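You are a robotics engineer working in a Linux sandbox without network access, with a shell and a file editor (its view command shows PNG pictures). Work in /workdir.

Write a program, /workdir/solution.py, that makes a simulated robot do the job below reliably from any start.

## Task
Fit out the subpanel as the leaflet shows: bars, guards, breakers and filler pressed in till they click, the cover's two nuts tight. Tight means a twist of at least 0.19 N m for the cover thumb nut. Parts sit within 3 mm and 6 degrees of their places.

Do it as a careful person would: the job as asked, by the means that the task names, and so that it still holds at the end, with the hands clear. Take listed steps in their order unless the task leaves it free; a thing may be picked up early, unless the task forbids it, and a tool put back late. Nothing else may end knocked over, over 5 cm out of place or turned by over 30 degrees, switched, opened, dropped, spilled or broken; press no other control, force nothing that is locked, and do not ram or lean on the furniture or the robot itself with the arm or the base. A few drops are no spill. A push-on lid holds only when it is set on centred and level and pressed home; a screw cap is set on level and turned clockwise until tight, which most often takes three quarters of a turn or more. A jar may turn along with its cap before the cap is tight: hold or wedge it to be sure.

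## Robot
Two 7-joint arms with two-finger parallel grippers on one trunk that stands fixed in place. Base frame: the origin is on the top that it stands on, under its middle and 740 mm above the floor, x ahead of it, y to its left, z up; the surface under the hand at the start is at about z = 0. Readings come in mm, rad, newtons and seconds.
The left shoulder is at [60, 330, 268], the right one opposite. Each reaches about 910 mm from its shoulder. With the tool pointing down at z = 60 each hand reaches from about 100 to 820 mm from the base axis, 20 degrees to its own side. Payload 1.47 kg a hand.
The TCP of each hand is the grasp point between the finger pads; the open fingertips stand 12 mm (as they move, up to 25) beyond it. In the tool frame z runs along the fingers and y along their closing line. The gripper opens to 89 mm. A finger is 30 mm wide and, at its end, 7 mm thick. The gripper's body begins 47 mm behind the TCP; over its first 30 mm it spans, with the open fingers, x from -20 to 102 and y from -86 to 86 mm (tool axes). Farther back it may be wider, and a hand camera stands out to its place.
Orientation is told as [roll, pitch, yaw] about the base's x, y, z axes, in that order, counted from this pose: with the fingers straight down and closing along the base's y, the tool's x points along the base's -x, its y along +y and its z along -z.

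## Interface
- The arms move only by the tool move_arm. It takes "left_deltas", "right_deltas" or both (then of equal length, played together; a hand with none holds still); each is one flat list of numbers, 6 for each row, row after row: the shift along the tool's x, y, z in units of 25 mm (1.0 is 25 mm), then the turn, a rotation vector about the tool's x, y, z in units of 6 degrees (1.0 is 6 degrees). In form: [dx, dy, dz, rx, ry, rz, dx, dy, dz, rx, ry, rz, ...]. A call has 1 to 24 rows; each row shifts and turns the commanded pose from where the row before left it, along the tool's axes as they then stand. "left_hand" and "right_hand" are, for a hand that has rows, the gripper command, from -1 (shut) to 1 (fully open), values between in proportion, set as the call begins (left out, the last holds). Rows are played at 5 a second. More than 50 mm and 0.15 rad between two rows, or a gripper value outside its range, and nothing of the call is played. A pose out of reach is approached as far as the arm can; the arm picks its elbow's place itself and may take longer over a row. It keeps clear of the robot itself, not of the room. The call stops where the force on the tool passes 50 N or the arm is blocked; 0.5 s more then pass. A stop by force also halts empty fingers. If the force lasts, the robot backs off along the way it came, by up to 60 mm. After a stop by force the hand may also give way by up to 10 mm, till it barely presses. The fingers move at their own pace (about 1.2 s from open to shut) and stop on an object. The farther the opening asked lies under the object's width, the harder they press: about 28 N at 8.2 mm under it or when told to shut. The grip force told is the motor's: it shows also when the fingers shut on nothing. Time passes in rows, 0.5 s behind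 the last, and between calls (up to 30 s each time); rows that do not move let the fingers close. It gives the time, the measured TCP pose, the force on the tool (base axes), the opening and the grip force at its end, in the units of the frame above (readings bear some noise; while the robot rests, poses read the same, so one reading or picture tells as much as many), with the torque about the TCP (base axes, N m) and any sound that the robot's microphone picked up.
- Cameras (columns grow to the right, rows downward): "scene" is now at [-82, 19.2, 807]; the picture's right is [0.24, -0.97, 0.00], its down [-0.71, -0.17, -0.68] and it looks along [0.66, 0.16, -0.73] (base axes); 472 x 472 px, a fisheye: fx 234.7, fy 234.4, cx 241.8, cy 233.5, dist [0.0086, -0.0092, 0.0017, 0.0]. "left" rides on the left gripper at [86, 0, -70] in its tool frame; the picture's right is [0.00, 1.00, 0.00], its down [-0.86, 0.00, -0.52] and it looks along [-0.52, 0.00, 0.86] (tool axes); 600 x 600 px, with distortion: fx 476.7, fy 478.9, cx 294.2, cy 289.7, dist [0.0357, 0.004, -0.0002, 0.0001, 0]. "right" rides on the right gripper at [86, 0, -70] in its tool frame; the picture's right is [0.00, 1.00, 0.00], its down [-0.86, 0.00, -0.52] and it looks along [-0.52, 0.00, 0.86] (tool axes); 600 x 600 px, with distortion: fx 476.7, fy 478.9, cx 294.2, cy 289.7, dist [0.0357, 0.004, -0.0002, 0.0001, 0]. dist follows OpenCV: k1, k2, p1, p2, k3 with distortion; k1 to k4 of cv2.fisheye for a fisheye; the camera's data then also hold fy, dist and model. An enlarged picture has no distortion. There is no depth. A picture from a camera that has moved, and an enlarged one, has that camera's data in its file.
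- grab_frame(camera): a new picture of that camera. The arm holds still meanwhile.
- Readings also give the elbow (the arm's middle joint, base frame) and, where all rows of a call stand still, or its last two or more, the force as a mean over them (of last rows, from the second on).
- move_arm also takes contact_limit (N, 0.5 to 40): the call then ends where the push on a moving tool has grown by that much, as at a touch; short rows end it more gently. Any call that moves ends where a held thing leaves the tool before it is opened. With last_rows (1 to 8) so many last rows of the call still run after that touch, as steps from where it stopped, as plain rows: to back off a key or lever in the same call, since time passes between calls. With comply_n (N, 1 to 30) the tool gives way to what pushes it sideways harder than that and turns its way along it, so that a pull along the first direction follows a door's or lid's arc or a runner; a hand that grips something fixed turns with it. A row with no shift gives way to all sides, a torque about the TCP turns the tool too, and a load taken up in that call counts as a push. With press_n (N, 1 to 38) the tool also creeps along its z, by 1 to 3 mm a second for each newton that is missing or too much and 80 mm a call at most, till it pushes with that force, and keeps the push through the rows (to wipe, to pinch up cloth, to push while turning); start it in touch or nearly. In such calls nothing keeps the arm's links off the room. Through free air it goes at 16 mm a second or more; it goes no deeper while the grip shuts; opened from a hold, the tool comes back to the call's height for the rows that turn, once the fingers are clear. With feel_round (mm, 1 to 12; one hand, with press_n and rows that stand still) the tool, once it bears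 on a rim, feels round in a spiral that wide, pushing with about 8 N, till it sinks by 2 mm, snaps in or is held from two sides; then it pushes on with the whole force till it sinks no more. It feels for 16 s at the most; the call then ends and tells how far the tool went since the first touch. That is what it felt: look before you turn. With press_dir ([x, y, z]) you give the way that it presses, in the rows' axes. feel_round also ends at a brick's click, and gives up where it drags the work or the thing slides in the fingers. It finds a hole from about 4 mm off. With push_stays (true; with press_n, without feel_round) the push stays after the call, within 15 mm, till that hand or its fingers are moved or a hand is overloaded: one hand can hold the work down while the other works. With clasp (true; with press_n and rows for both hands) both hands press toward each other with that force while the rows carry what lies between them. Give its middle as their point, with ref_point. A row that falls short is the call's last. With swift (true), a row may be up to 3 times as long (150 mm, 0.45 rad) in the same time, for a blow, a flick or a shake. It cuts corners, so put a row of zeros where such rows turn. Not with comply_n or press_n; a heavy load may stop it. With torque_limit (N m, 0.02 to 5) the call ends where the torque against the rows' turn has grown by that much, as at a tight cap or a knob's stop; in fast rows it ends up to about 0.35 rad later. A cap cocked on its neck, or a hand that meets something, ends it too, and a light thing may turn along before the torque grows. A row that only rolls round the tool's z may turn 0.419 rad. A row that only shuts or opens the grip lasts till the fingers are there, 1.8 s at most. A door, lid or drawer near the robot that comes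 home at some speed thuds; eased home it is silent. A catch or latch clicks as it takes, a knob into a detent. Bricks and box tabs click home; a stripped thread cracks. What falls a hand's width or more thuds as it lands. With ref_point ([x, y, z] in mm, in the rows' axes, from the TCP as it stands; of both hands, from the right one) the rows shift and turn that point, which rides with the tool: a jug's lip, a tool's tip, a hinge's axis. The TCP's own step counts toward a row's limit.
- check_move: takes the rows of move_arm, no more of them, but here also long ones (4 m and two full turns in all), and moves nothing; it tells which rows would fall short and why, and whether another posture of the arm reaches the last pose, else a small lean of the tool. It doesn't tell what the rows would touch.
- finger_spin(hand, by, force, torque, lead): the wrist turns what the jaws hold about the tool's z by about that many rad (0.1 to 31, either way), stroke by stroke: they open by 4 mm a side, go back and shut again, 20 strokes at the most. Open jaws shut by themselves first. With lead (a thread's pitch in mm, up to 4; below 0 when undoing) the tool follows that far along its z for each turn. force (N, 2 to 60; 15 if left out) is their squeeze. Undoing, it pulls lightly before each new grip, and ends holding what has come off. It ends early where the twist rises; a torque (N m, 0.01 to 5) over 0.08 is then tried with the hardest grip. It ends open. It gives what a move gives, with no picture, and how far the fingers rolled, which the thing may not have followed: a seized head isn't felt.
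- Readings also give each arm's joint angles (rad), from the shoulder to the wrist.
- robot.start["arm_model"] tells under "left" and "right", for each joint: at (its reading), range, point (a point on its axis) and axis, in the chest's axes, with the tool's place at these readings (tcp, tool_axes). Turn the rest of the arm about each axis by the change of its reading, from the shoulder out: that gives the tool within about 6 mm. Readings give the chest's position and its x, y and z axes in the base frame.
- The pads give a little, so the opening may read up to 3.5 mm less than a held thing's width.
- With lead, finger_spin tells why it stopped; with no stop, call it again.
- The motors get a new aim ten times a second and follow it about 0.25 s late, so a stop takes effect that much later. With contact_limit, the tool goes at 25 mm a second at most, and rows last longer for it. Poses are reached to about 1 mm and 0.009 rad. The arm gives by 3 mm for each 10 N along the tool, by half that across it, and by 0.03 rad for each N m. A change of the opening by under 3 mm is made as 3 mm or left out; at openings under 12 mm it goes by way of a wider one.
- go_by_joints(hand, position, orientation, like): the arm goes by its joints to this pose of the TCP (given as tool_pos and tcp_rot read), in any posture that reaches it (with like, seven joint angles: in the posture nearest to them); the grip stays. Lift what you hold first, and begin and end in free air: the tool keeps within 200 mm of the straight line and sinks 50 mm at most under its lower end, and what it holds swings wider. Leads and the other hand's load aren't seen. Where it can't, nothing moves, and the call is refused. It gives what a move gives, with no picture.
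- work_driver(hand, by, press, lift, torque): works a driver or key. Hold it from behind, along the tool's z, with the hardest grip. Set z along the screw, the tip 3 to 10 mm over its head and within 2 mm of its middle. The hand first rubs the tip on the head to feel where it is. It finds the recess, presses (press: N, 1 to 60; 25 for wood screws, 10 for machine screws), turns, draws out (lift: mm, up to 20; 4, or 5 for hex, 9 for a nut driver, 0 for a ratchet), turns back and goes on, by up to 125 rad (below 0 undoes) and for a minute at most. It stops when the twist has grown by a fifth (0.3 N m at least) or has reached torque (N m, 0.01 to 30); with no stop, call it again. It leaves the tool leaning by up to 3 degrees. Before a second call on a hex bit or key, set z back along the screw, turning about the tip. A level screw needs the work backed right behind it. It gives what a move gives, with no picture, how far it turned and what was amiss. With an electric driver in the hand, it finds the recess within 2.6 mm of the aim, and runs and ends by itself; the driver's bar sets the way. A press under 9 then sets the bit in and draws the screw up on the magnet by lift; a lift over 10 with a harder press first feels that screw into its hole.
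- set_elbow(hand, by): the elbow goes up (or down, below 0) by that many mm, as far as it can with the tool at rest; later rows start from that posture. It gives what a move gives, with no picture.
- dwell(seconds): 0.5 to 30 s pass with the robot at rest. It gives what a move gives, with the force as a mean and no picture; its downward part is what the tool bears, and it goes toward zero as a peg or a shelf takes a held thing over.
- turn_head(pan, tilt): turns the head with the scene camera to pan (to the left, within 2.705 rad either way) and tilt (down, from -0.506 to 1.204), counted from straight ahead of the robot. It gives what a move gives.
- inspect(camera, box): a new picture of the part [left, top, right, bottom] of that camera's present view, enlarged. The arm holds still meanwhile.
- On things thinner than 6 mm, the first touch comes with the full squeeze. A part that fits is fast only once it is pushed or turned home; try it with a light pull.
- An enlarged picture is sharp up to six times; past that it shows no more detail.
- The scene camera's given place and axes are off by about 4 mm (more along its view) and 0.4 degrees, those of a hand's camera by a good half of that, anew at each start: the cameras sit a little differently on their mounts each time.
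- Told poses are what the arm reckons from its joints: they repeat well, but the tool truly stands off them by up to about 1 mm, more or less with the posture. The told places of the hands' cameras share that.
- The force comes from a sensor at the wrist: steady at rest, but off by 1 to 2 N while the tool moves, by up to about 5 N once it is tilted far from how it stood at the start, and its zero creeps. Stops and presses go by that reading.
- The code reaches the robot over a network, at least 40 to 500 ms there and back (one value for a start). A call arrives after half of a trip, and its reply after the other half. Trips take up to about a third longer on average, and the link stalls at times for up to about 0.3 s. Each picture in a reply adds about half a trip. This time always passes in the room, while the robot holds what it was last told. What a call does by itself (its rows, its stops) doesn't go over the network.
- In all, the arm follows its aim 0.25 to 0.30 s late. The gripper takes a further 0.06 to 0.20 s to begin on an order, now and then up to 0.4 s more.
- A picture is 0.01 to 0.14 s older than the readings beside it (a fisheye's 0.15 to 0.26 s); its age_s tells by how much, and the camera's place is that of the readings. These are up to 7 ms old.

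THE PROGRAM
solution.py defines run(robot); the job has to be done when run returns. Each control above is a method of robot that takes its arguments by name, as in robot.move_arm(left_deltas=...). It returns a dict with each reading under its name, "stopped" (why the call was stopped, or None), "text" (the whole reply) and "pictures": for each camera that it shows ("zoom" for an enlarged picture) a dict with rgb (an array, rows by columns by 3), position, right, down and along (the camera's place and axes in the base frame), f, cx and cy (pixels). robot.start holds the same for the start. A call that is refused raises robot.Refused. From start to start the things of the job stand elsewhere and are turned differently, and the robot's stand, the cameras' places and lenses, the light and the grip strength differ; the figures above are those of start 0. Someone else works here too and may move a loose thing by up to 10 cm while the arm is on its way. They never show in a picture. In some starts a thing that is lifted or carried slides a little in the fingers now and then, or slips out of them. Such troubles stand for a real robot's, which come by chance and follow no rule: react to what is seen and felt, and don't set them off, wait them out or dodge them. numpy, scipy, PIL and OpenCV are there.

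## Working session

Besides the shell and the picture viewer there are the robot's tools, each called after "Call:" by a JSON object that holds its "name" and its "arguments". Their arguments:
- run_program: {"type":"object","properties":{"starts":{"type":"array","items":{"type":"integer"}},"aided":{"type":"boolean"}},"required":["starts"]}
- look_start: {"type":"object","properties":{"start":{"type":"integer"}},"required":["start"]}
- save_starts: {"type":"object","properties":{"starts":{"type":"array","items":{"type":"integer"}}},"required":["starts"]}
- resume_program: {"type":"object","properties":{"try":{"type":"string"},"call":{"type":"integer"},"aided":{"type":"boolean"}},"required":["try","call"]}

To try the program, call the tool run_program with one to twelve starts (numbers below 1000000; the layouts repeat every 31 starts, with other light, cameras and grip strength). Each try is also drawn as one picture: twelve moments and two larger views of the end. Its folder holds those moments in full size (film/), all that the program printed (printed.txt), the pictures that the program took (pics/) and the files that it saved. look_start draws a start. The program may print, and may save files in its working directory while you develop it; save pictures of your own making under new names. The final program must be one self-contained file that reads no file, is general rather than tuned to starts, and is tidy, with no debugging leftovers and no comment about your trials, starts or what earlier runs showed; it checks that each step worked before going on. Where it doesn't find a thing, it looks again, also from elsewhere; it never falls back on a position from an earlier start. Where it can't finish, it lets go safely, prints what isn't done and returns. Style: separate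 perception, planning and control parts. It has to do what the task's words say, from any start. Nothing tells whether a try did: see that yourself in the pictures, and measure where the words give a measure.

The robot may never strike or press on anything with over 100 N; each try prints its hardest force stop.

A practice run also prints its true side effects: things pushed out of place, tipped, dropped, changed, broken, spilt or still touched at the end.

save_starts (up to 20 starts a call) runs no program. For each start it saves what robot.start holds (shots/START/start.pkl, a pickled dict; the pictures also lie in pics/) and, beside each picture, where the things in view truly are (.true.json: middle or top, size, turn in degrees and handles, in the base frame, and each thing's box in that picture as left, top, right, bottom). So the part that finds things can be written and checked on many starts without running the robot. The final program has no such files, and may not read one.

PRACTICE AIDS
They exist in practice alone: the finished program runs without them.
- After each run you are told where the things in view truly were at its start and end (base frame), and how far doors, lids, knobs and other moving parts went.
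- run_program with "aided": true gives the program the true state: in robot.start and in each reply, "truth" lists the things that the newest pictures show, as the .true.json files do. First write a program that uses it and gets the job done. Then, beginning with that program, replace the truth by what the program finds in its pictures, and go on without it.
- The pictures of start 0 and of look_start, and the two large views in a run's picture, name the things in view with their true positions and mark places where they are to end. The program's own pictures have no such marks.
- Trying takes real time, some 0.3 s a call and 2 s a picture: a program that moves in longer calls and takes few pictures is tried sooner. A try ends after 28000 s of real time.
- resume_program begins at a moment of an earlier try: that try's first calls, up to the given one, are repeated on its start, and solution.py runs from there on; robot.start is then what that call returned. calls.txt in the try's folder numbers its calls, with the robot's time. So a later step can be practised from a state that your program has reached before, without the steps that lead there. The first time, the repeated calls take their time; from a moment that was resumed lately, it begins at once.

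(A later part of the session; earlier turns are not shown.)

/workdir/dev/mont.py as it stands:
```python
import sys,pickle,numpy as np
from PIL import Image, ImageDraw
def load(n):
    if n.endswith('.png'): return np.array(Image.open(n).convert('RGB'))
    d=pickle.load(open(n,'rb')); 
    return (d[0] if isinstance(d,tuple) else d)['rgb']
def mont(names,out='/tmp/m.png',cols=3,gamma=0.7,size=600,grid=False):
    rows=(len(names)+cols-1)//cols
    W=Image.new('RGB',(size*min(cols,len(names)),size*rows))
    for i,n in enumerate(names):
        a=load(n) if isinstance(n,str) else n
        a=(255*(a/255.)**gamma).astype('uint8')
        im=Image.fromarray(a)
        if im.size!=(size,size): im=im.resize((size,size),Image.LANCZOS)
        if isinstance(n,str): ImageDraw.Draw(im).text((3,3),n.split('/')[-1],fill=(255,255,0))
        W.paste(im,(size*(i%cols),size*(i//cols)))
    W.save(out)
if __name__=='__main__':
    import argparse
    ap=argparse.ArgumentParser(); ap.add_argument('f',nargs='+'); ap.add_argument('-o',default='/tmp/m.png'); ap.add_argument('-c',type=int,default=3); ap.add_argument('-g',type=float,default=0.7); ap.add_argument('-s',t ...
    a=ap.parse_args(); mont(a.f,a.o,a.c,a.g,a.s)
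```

View /tmp/m.png

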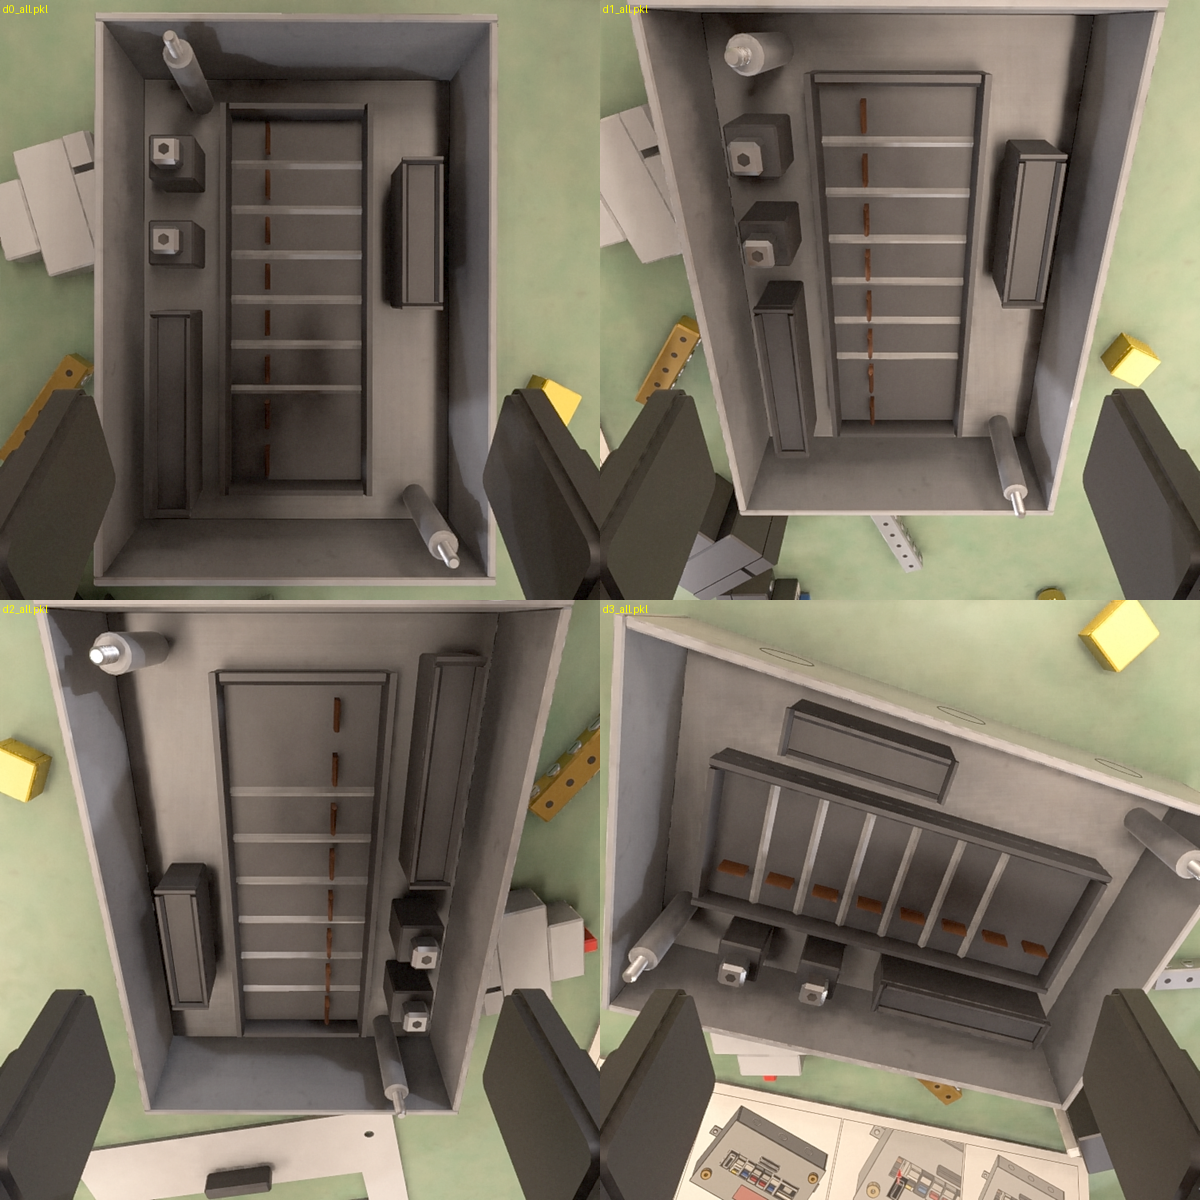

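View /tmp/m2.png

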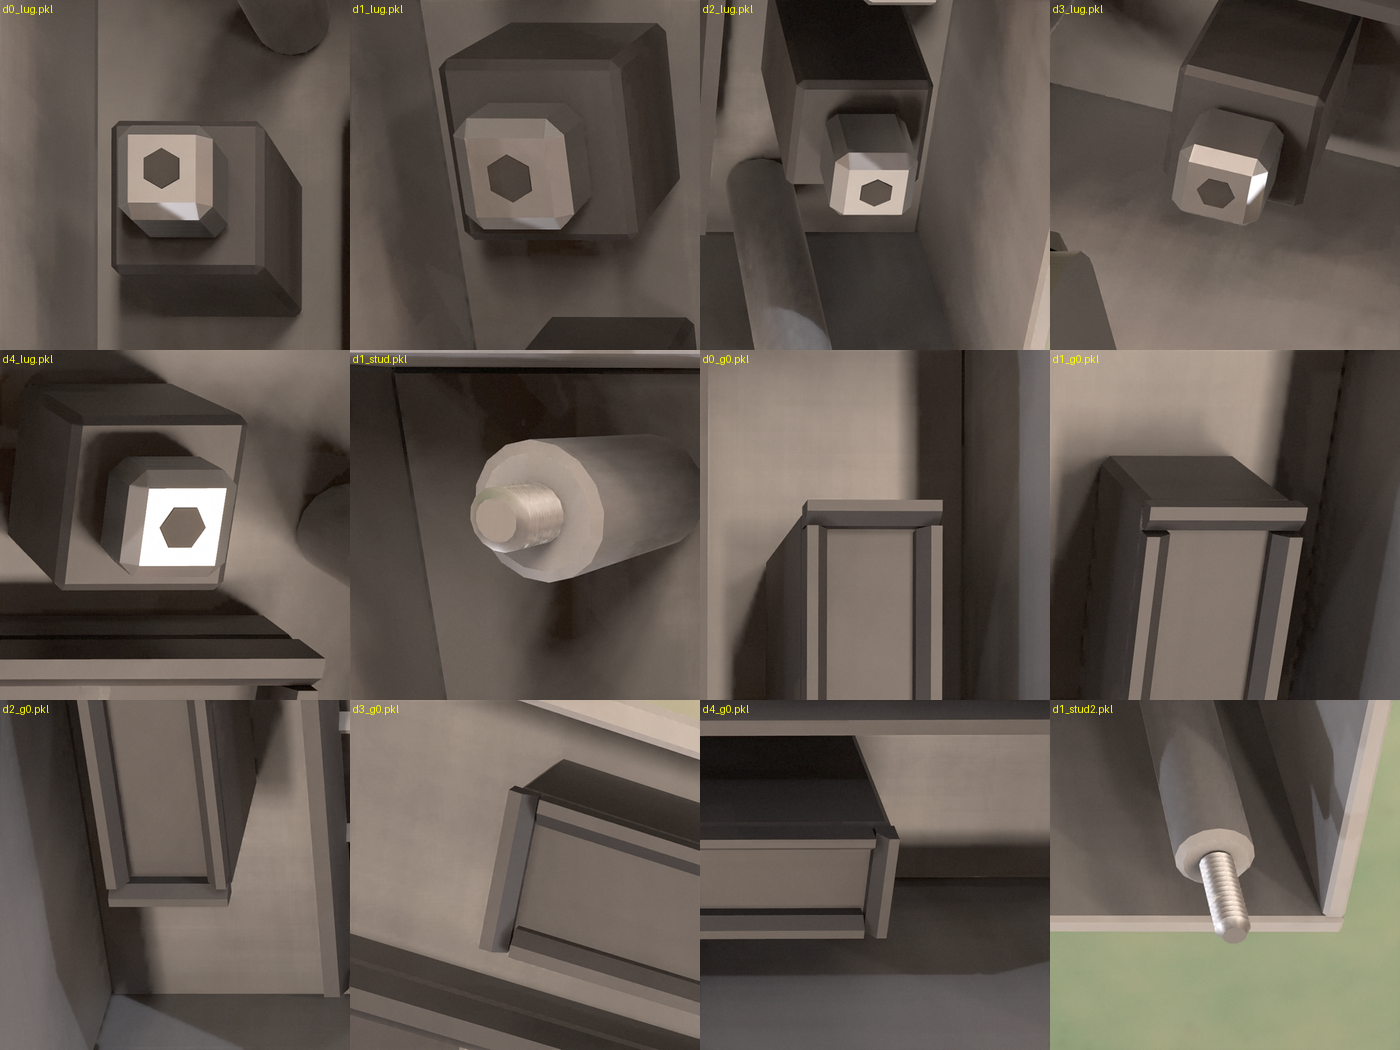

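View /tmp/m3.png

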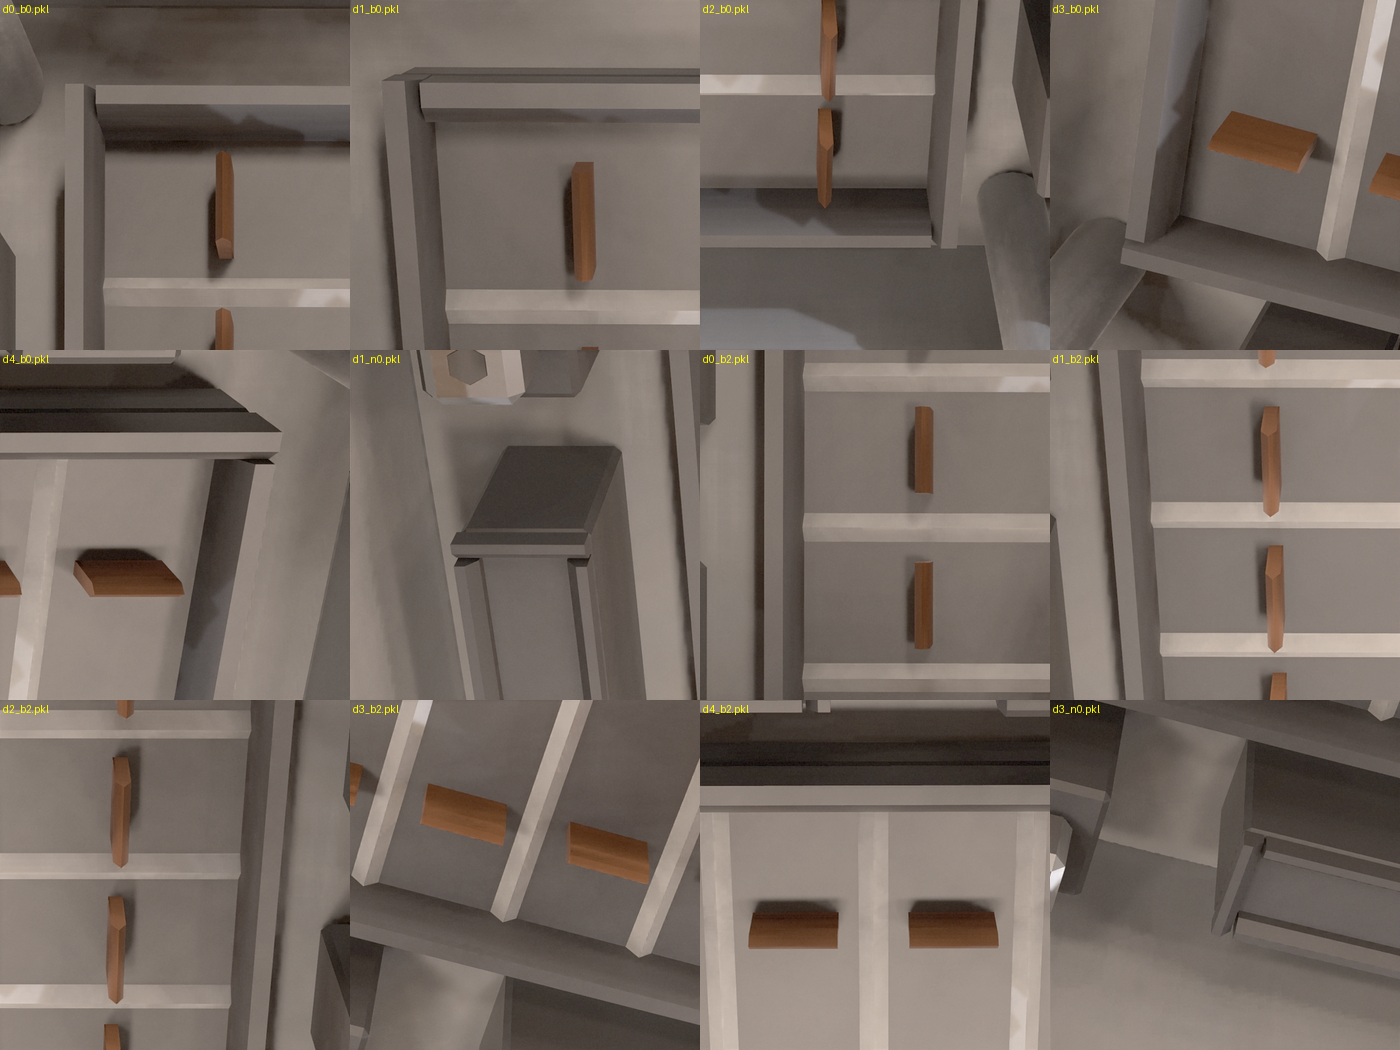

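```bash
cd /workdir/runs/006_start3; ls *.pkl | tr '\n' ' '; python3 ../../dev/mont.py red0.pkl red1.pkl red2.pkl red3.pkl blue0.pkl blue1.pkl main0.pkl main1.pkl main2.pkl gf0.pkl gf1.pkl gf2.pkl -o /tmp/m.png -c 4 -g 0.6 -s 400;  python3 ../../dev/mont.py neutral0.pkl neutral1.pkl neutral2.pkl neutral3.pkl guard0.pkl guard1.pkl nut0.pkl nut1.pkl cover0.pkl cover1.pkl cover2.pkl nut2.pkl -o /tmp/m2.png -c 4 -g 0.7 -s 400
```

```text
blue0.pkl blue1.pkl blue2.pkl blue3.pkl box0.pkl box0_0.pkl box0_1.pkl box0_2.pkl box0_3.pkl box1.pkl box1_0.pkl box1_1.pkl box1_2.pkl box1_3.pkl box2.pkl box2_0.pkl box2_1.pkl box2_2.pkl box2_3.pkl box3.pkl box3_0.pkl box3_1.pkl box3_2.pkl box3_3.pkl box4.pkl box4_0.pkl box4_1.pkl box4_2.pkl box4_3.pkl cover0.pkl cover1.pkl cover2.pkl gf0.pkl gf1.pkl gf2.pkl gf3.pkl guard0.pkl guard1.pkl guard2.pkl guard3.pkl main0.pkl main1.pkl main2.pkl main3.pkl neutral0.pkl neutral1.pkl neutral2.pkl neutral3.pkl nut0.pkl nut1.pkl nut2.pkl nut3.pkl red0.pkl red1.pkl red2.pkl red3.pkl 
```

View /tmp/m.png

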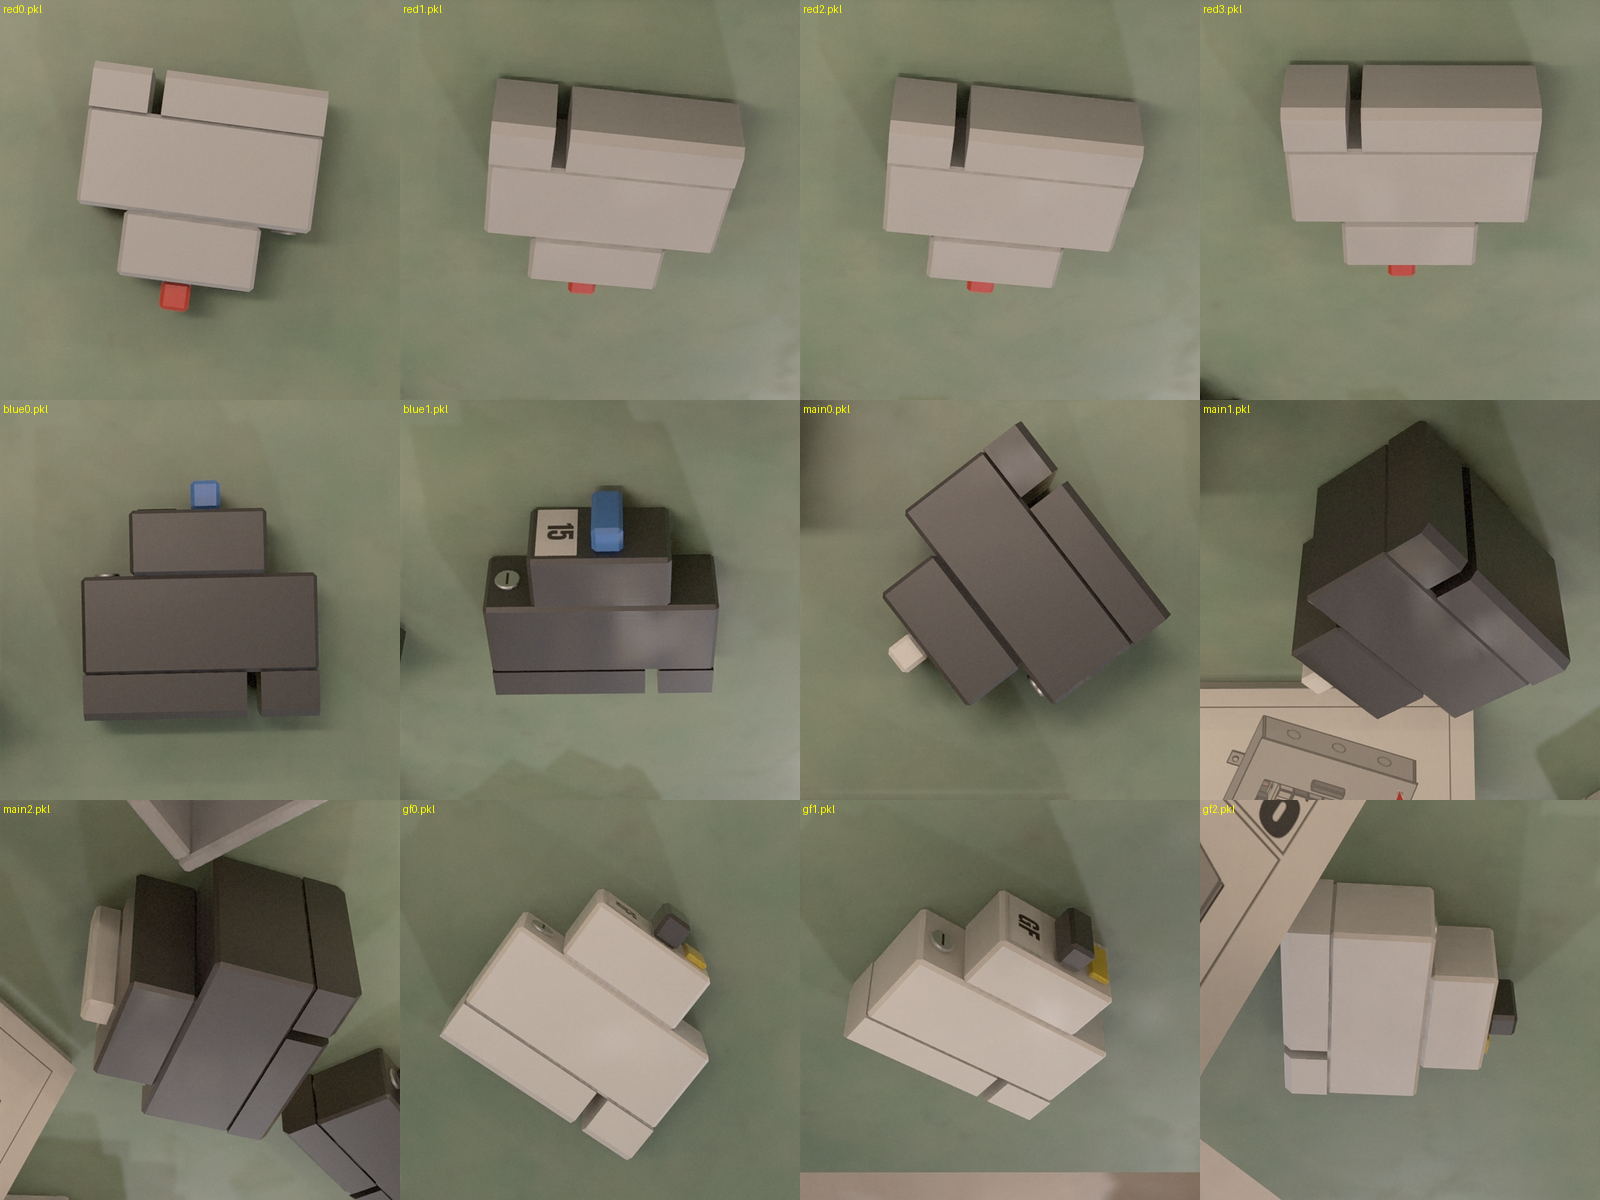

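View /tmp/m2.png

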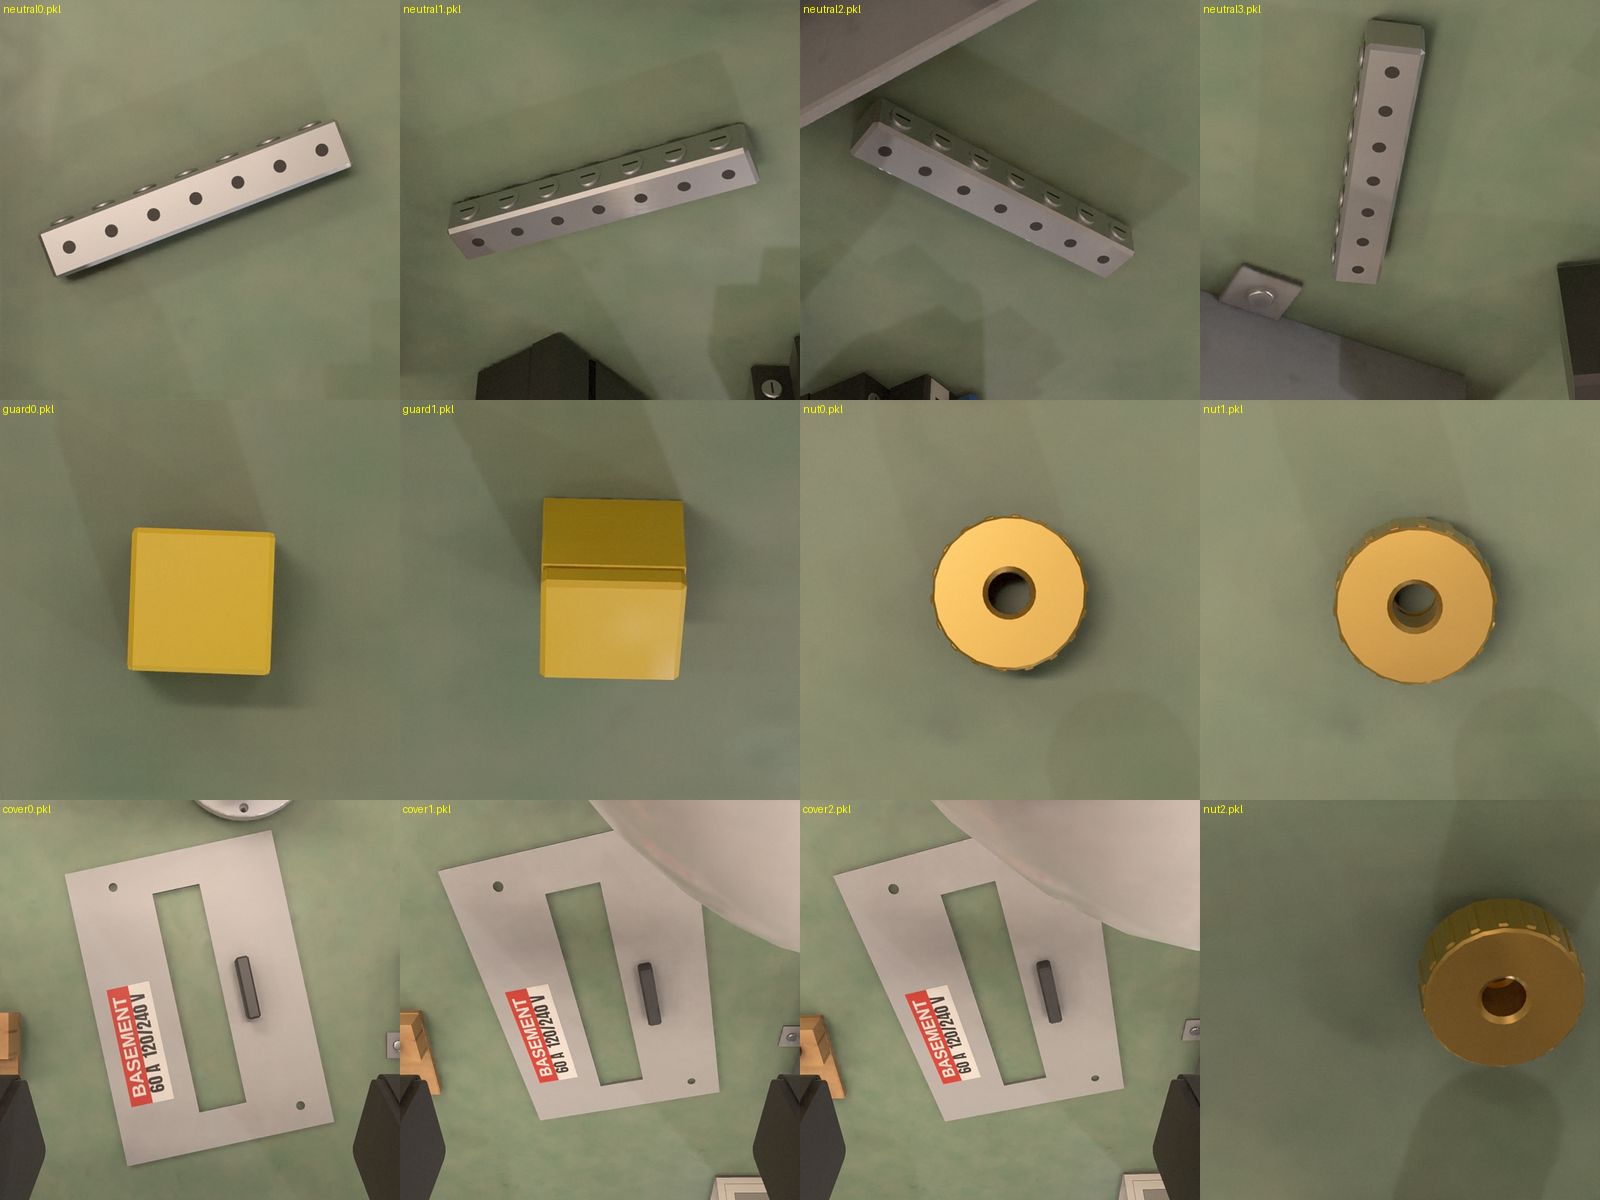

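```bash
mkdir -p /workdir/src; cd /workdir; cat > src/a_geometry.py <<'E'
import itertools
import math

import cv2
import numpy as np
from scipy.spatial import ConvexHull
from scipy.spatial.transform import Rotation

# =============================================================================
# Geometry: millimetres and radians; a pose is a 4 x 4 matrix
# =============================================================================

X, Y, Z = np.eye(3)
DEG = math.pi / 180


def pose(position=(0, 0, 0), rotation=np.eye(3)):
    T = np.eye(4)
    T[:3, :3], T[:3, 3] = rotation, position
    return T


def shift(x=0.0, y=0.0, z=0.0):
    return pose((x, y, z))


def turn(axis, angle):
    return pose(rotation=Rotation.from_rotvec(np.multiply(axis, angle)).as_matrix())


def flat(x, y, yaw):
    return shift(x, y) @ turn(Z, yaw)


def nudge(v):
    """The pose of a shift and a rotation vector, six numbers."""
    return pose(v[:3], Rotation.from_rotvec(v[3:6]).as_matrix())


def inverse(T):
    return pose(-T[:3, :3].T @ T[:3, 3], T[:3, :3].T)


def apply(T, points):
    return np.asarray(points, float) @ T[:3, :3].T + T[:3, 3]


def rotvec(T):
    return Rotation.from_matrix(T[:3, :3]).as_rotvec()


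def norm(v):
    return np.linalg.norm(v, axis=-1)


def unit(v):
    return v / np.maximum(norm(v), 1e-9)[..., None]


def wrap(angle):
    return (angle + math.pi) % (2 * math.pi) - math.pi


def heading(v):
    return math.atan2(v[1], v[0])


def block(x, y, z, bevel=0.0):
    """Corners of a block given by three ranges, with all its edges bevelled."""
    spans = np.sort(np.array([x, y, z], float), axis=1)
    middle, half = spans.mean(1), np.diff(spans)[:, 0] / 2
    signs = np.array(list(itertools.product((-1, 1), repeat=3)))
    if not bevel:
        return middle + signs * half
    return np.vstack([middle + signs * (half - bevel * (1 - axis)) for axis in np.eye(3)])


def extrude(axis, span, outline):
    """Corners of a prism along x (0) or y (1); the outline is in the other of them and z."""
    return np.array([(a, b, z) if axis == 0 else (b, a, z) for a in span for b, z in outline], float)


def lathe(x, y, outline, sides=16):
    """Corners of an upright round body; the outline is in radius and height."""
    angles = np.arange(sides) * 2 * math.pi / sides
    return np.array([(x + r * math.cos(a), y + r * math.sin(a), z) for r, z in outline for a in angles])


class Shape:
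    """A union of convex solids, with its edges cut into short pieces for matching."""

    def __init__(self, solids, piece=8.0, marks=()):
        self.solids = [np.asarray(s, float) for s in solids]
        faces = [self._faces(s) for s in self.solids]
        most = max(map(len, faces))
        self.faces = np.array([np.vstack([f, np.repeat(f[:1], most - len(f), 0)]) for f in faces])
        self.corners = np.vstack(self.solids)
        self.low, self.high = self.corners.min(0), self.corners.max(0)
        edges = [e for s, f in zip(self.solids, faces) for e in self._edges(s, f)]
        edges += [(np.array(a, float), np.array(b, float), n, n) for a, b, n in marks]
        pieces = []
        for number, (a, b, n1, n2) in enumerate(edges):
            count = math.ceil(norm(b - a) / piece)
            for k in range(count):
                pieces.append((a + (b - a) * (k + 0.5) / count, (b - a) / (2 * count), n1, n2, [number] * 3))
        self.middle, self.half, self.normal1, self.normal2, self.edge = np.array(pieces).transpose(1, 0, 2)
        bend = (self.normal1 * self.normal2).sum(1)
        self.smooth = (bend > math.cos(25 * DEG)) & (bend < 0.9999)

    @staticmethod
    def _faces(corners):
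        equations = ConvexHull(corners).equations
        return equations[np.unique(equations.round(4), axis=0, return_index=True)[1]]

    @staticmethod
    def _edges(corners, faces):
        on = np.abs(corners @ faces[:, :3].T + faces[:, 3]) < 1e-3
        for i, j in zip(*np.nonzero(np.triu(on.T.astype(int) @ on, 1) >= 2)):
            ends = corners[on[:, i] & on[:, j]]
            along = ends @ np.cross(faces[i, :3], faces[j, :3])
            a, b = ends[along.argmin()], ends[along.argmax()]
            if norm(b - a) > 1.7:
                yield a, b, faces[i, :3], faces[j, :3]

    def hides(self, eye, points, grow=-0.15):
        """Which points lie in or behind the shape, seen from the eye (both in its frame)."""
        hidden = np.zeros(len(points), bool)
        for faces in self.faces:
            depth = faces[:, :3] @ eye + faces[:, 3] - grow
            slope = (points - eye) @ faces[:, :3].T
            cross = -depth / np.where(np.abs(slope) < 1e-9, 1e-9, slope)
            enter = np.where(slope <= -1e-9, cross, 0).max(1)
            leave = np.where(slope > -1e-9, cross, 1).min(1)
            hidden |= np.maximum(enter, 0) < np.minimum(leave, 1)
        return hidden

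    def visible(self, eye):
        """Indices of the edge pieces that are seen from the eye."""
        sight = unit(eye - self.middle)
        front1, front2 = (sight * self.normal1).sum(1) > 0, (sight * self.normal2).sum(1) > 0
        index = np.nonzero(np.where(self.smooth, front1 ^ front2, front1 | front2))[0]
        return index[~self.hides(eye, self.middle[index])]

E
cat > dev/pic.py <<'E'
import pickle,sys,numpy as np
sys.path.insert(0,'/workdir/dev')
E
python3 - <<'E'
import pickle,numpy as np
np.set_printoptions(precision=4,suppress=True)
for n in('d0_all','d0_lug','d0_b1'):
    c,t,r=pickle.load(open(f'/workdir/runs/011_start3/{n}.pkl','rb'))
    print({k:v for k,v in c.items() if k!='rgb'}); print(r.keys())
print(r)
E
```

```text
{'position': array([328.3, -40.6, 301.2]), 'right': array([-1.    , -0.0027,  0.0018]), 'down': array([-0.0027,  1.    ,  0.0001]), 'along': array([-0.0018,  0.0001, -1.    ]), 'f': 499.7, 'cx': 300.1, 'cy': 299.5, 'age_s': 0.068}
dict_keys(['stopped', 'text', '1.05 times; it has an f, cx and cy of its own', 'last'])
{'position': array([328.3, -40.6, 301.3]), 'right': array([-1.    , -0.0028,  0.0018]), 'down': array([-0.0028,  1.    ,  0.0001]), 'along': array([-0.0018,  0.0001, -1.    ]), 'f': 2878.4, 'cx': 1063.1, 'cy': 1157.9, 'age_s': 0.066}
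dict_keys(['stopped', 'text', '6.04 times; it has an f, cx and cy of its own', 'last'])
{'position': array([328.3, -40.6, 301.3]), 'right': array([-1.    , -0.0028,  0.0018]), 'down': array([-0.0028,  1.    ,  0.0001]), 'along': array([-0.0018,  0.0001, -1.    ]), 'f': 2869.0, 'cx': 7.2, 'cy': -672.9, 'age_s': 0.07}
dict_keys(['stopped', 'text', '6.02 times; it has an f, cx and cy of its own', 'last'])
{'stopped': None, 'text': '6.02 times; it has an f, cx and cy of its own', '6.02 times; it has an f, cx and cy of its own': '', 'last': 'clock: 11.7\nleft_tool_pos: [350.4, 330.0, 329.9]\nleft_tcp_rot: [0.0, 0.0, 3.14]\nleft_ft_force: [-0.2, 0.1, 0.1]\nleft_torque: [-0.02, -0.02, 0.0]\nleft_width: 88.8\nleft_grip_force: 0.1\nleft_joint angles: [0.003, -0.644, -0.002, 2.314, -0.002, 1.471, 0.0]\nleft_elbow: [-73.9, 330.9, 534.2]\nright_tool_pos: [328.7, -3.3, 195.4]\nright_tcp_rot: [0.0, 0.544, 1.572]\nright_ft_force: [0.3, -0.2, 0.1]\nright_torque: [0.04, 0.04, -0.03]\nright_width: 88.8\nright_grip_force: 0.0\nright_joint angles: [1.002, 0.248, 0.038, 1.826, -0.276, 1.55, 2.684]\nright_elbow: [125.1, -225.0, 539.1]\nchest position: [0.1, 0.0, 267.8]\nchest axes: [[1.0, 0.0, 0.0], [0.0, 1.0, 0.0], [0.0, 0.0, 1.0]]\nhead pan, tilt: [0.229, 1.14]'}
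```

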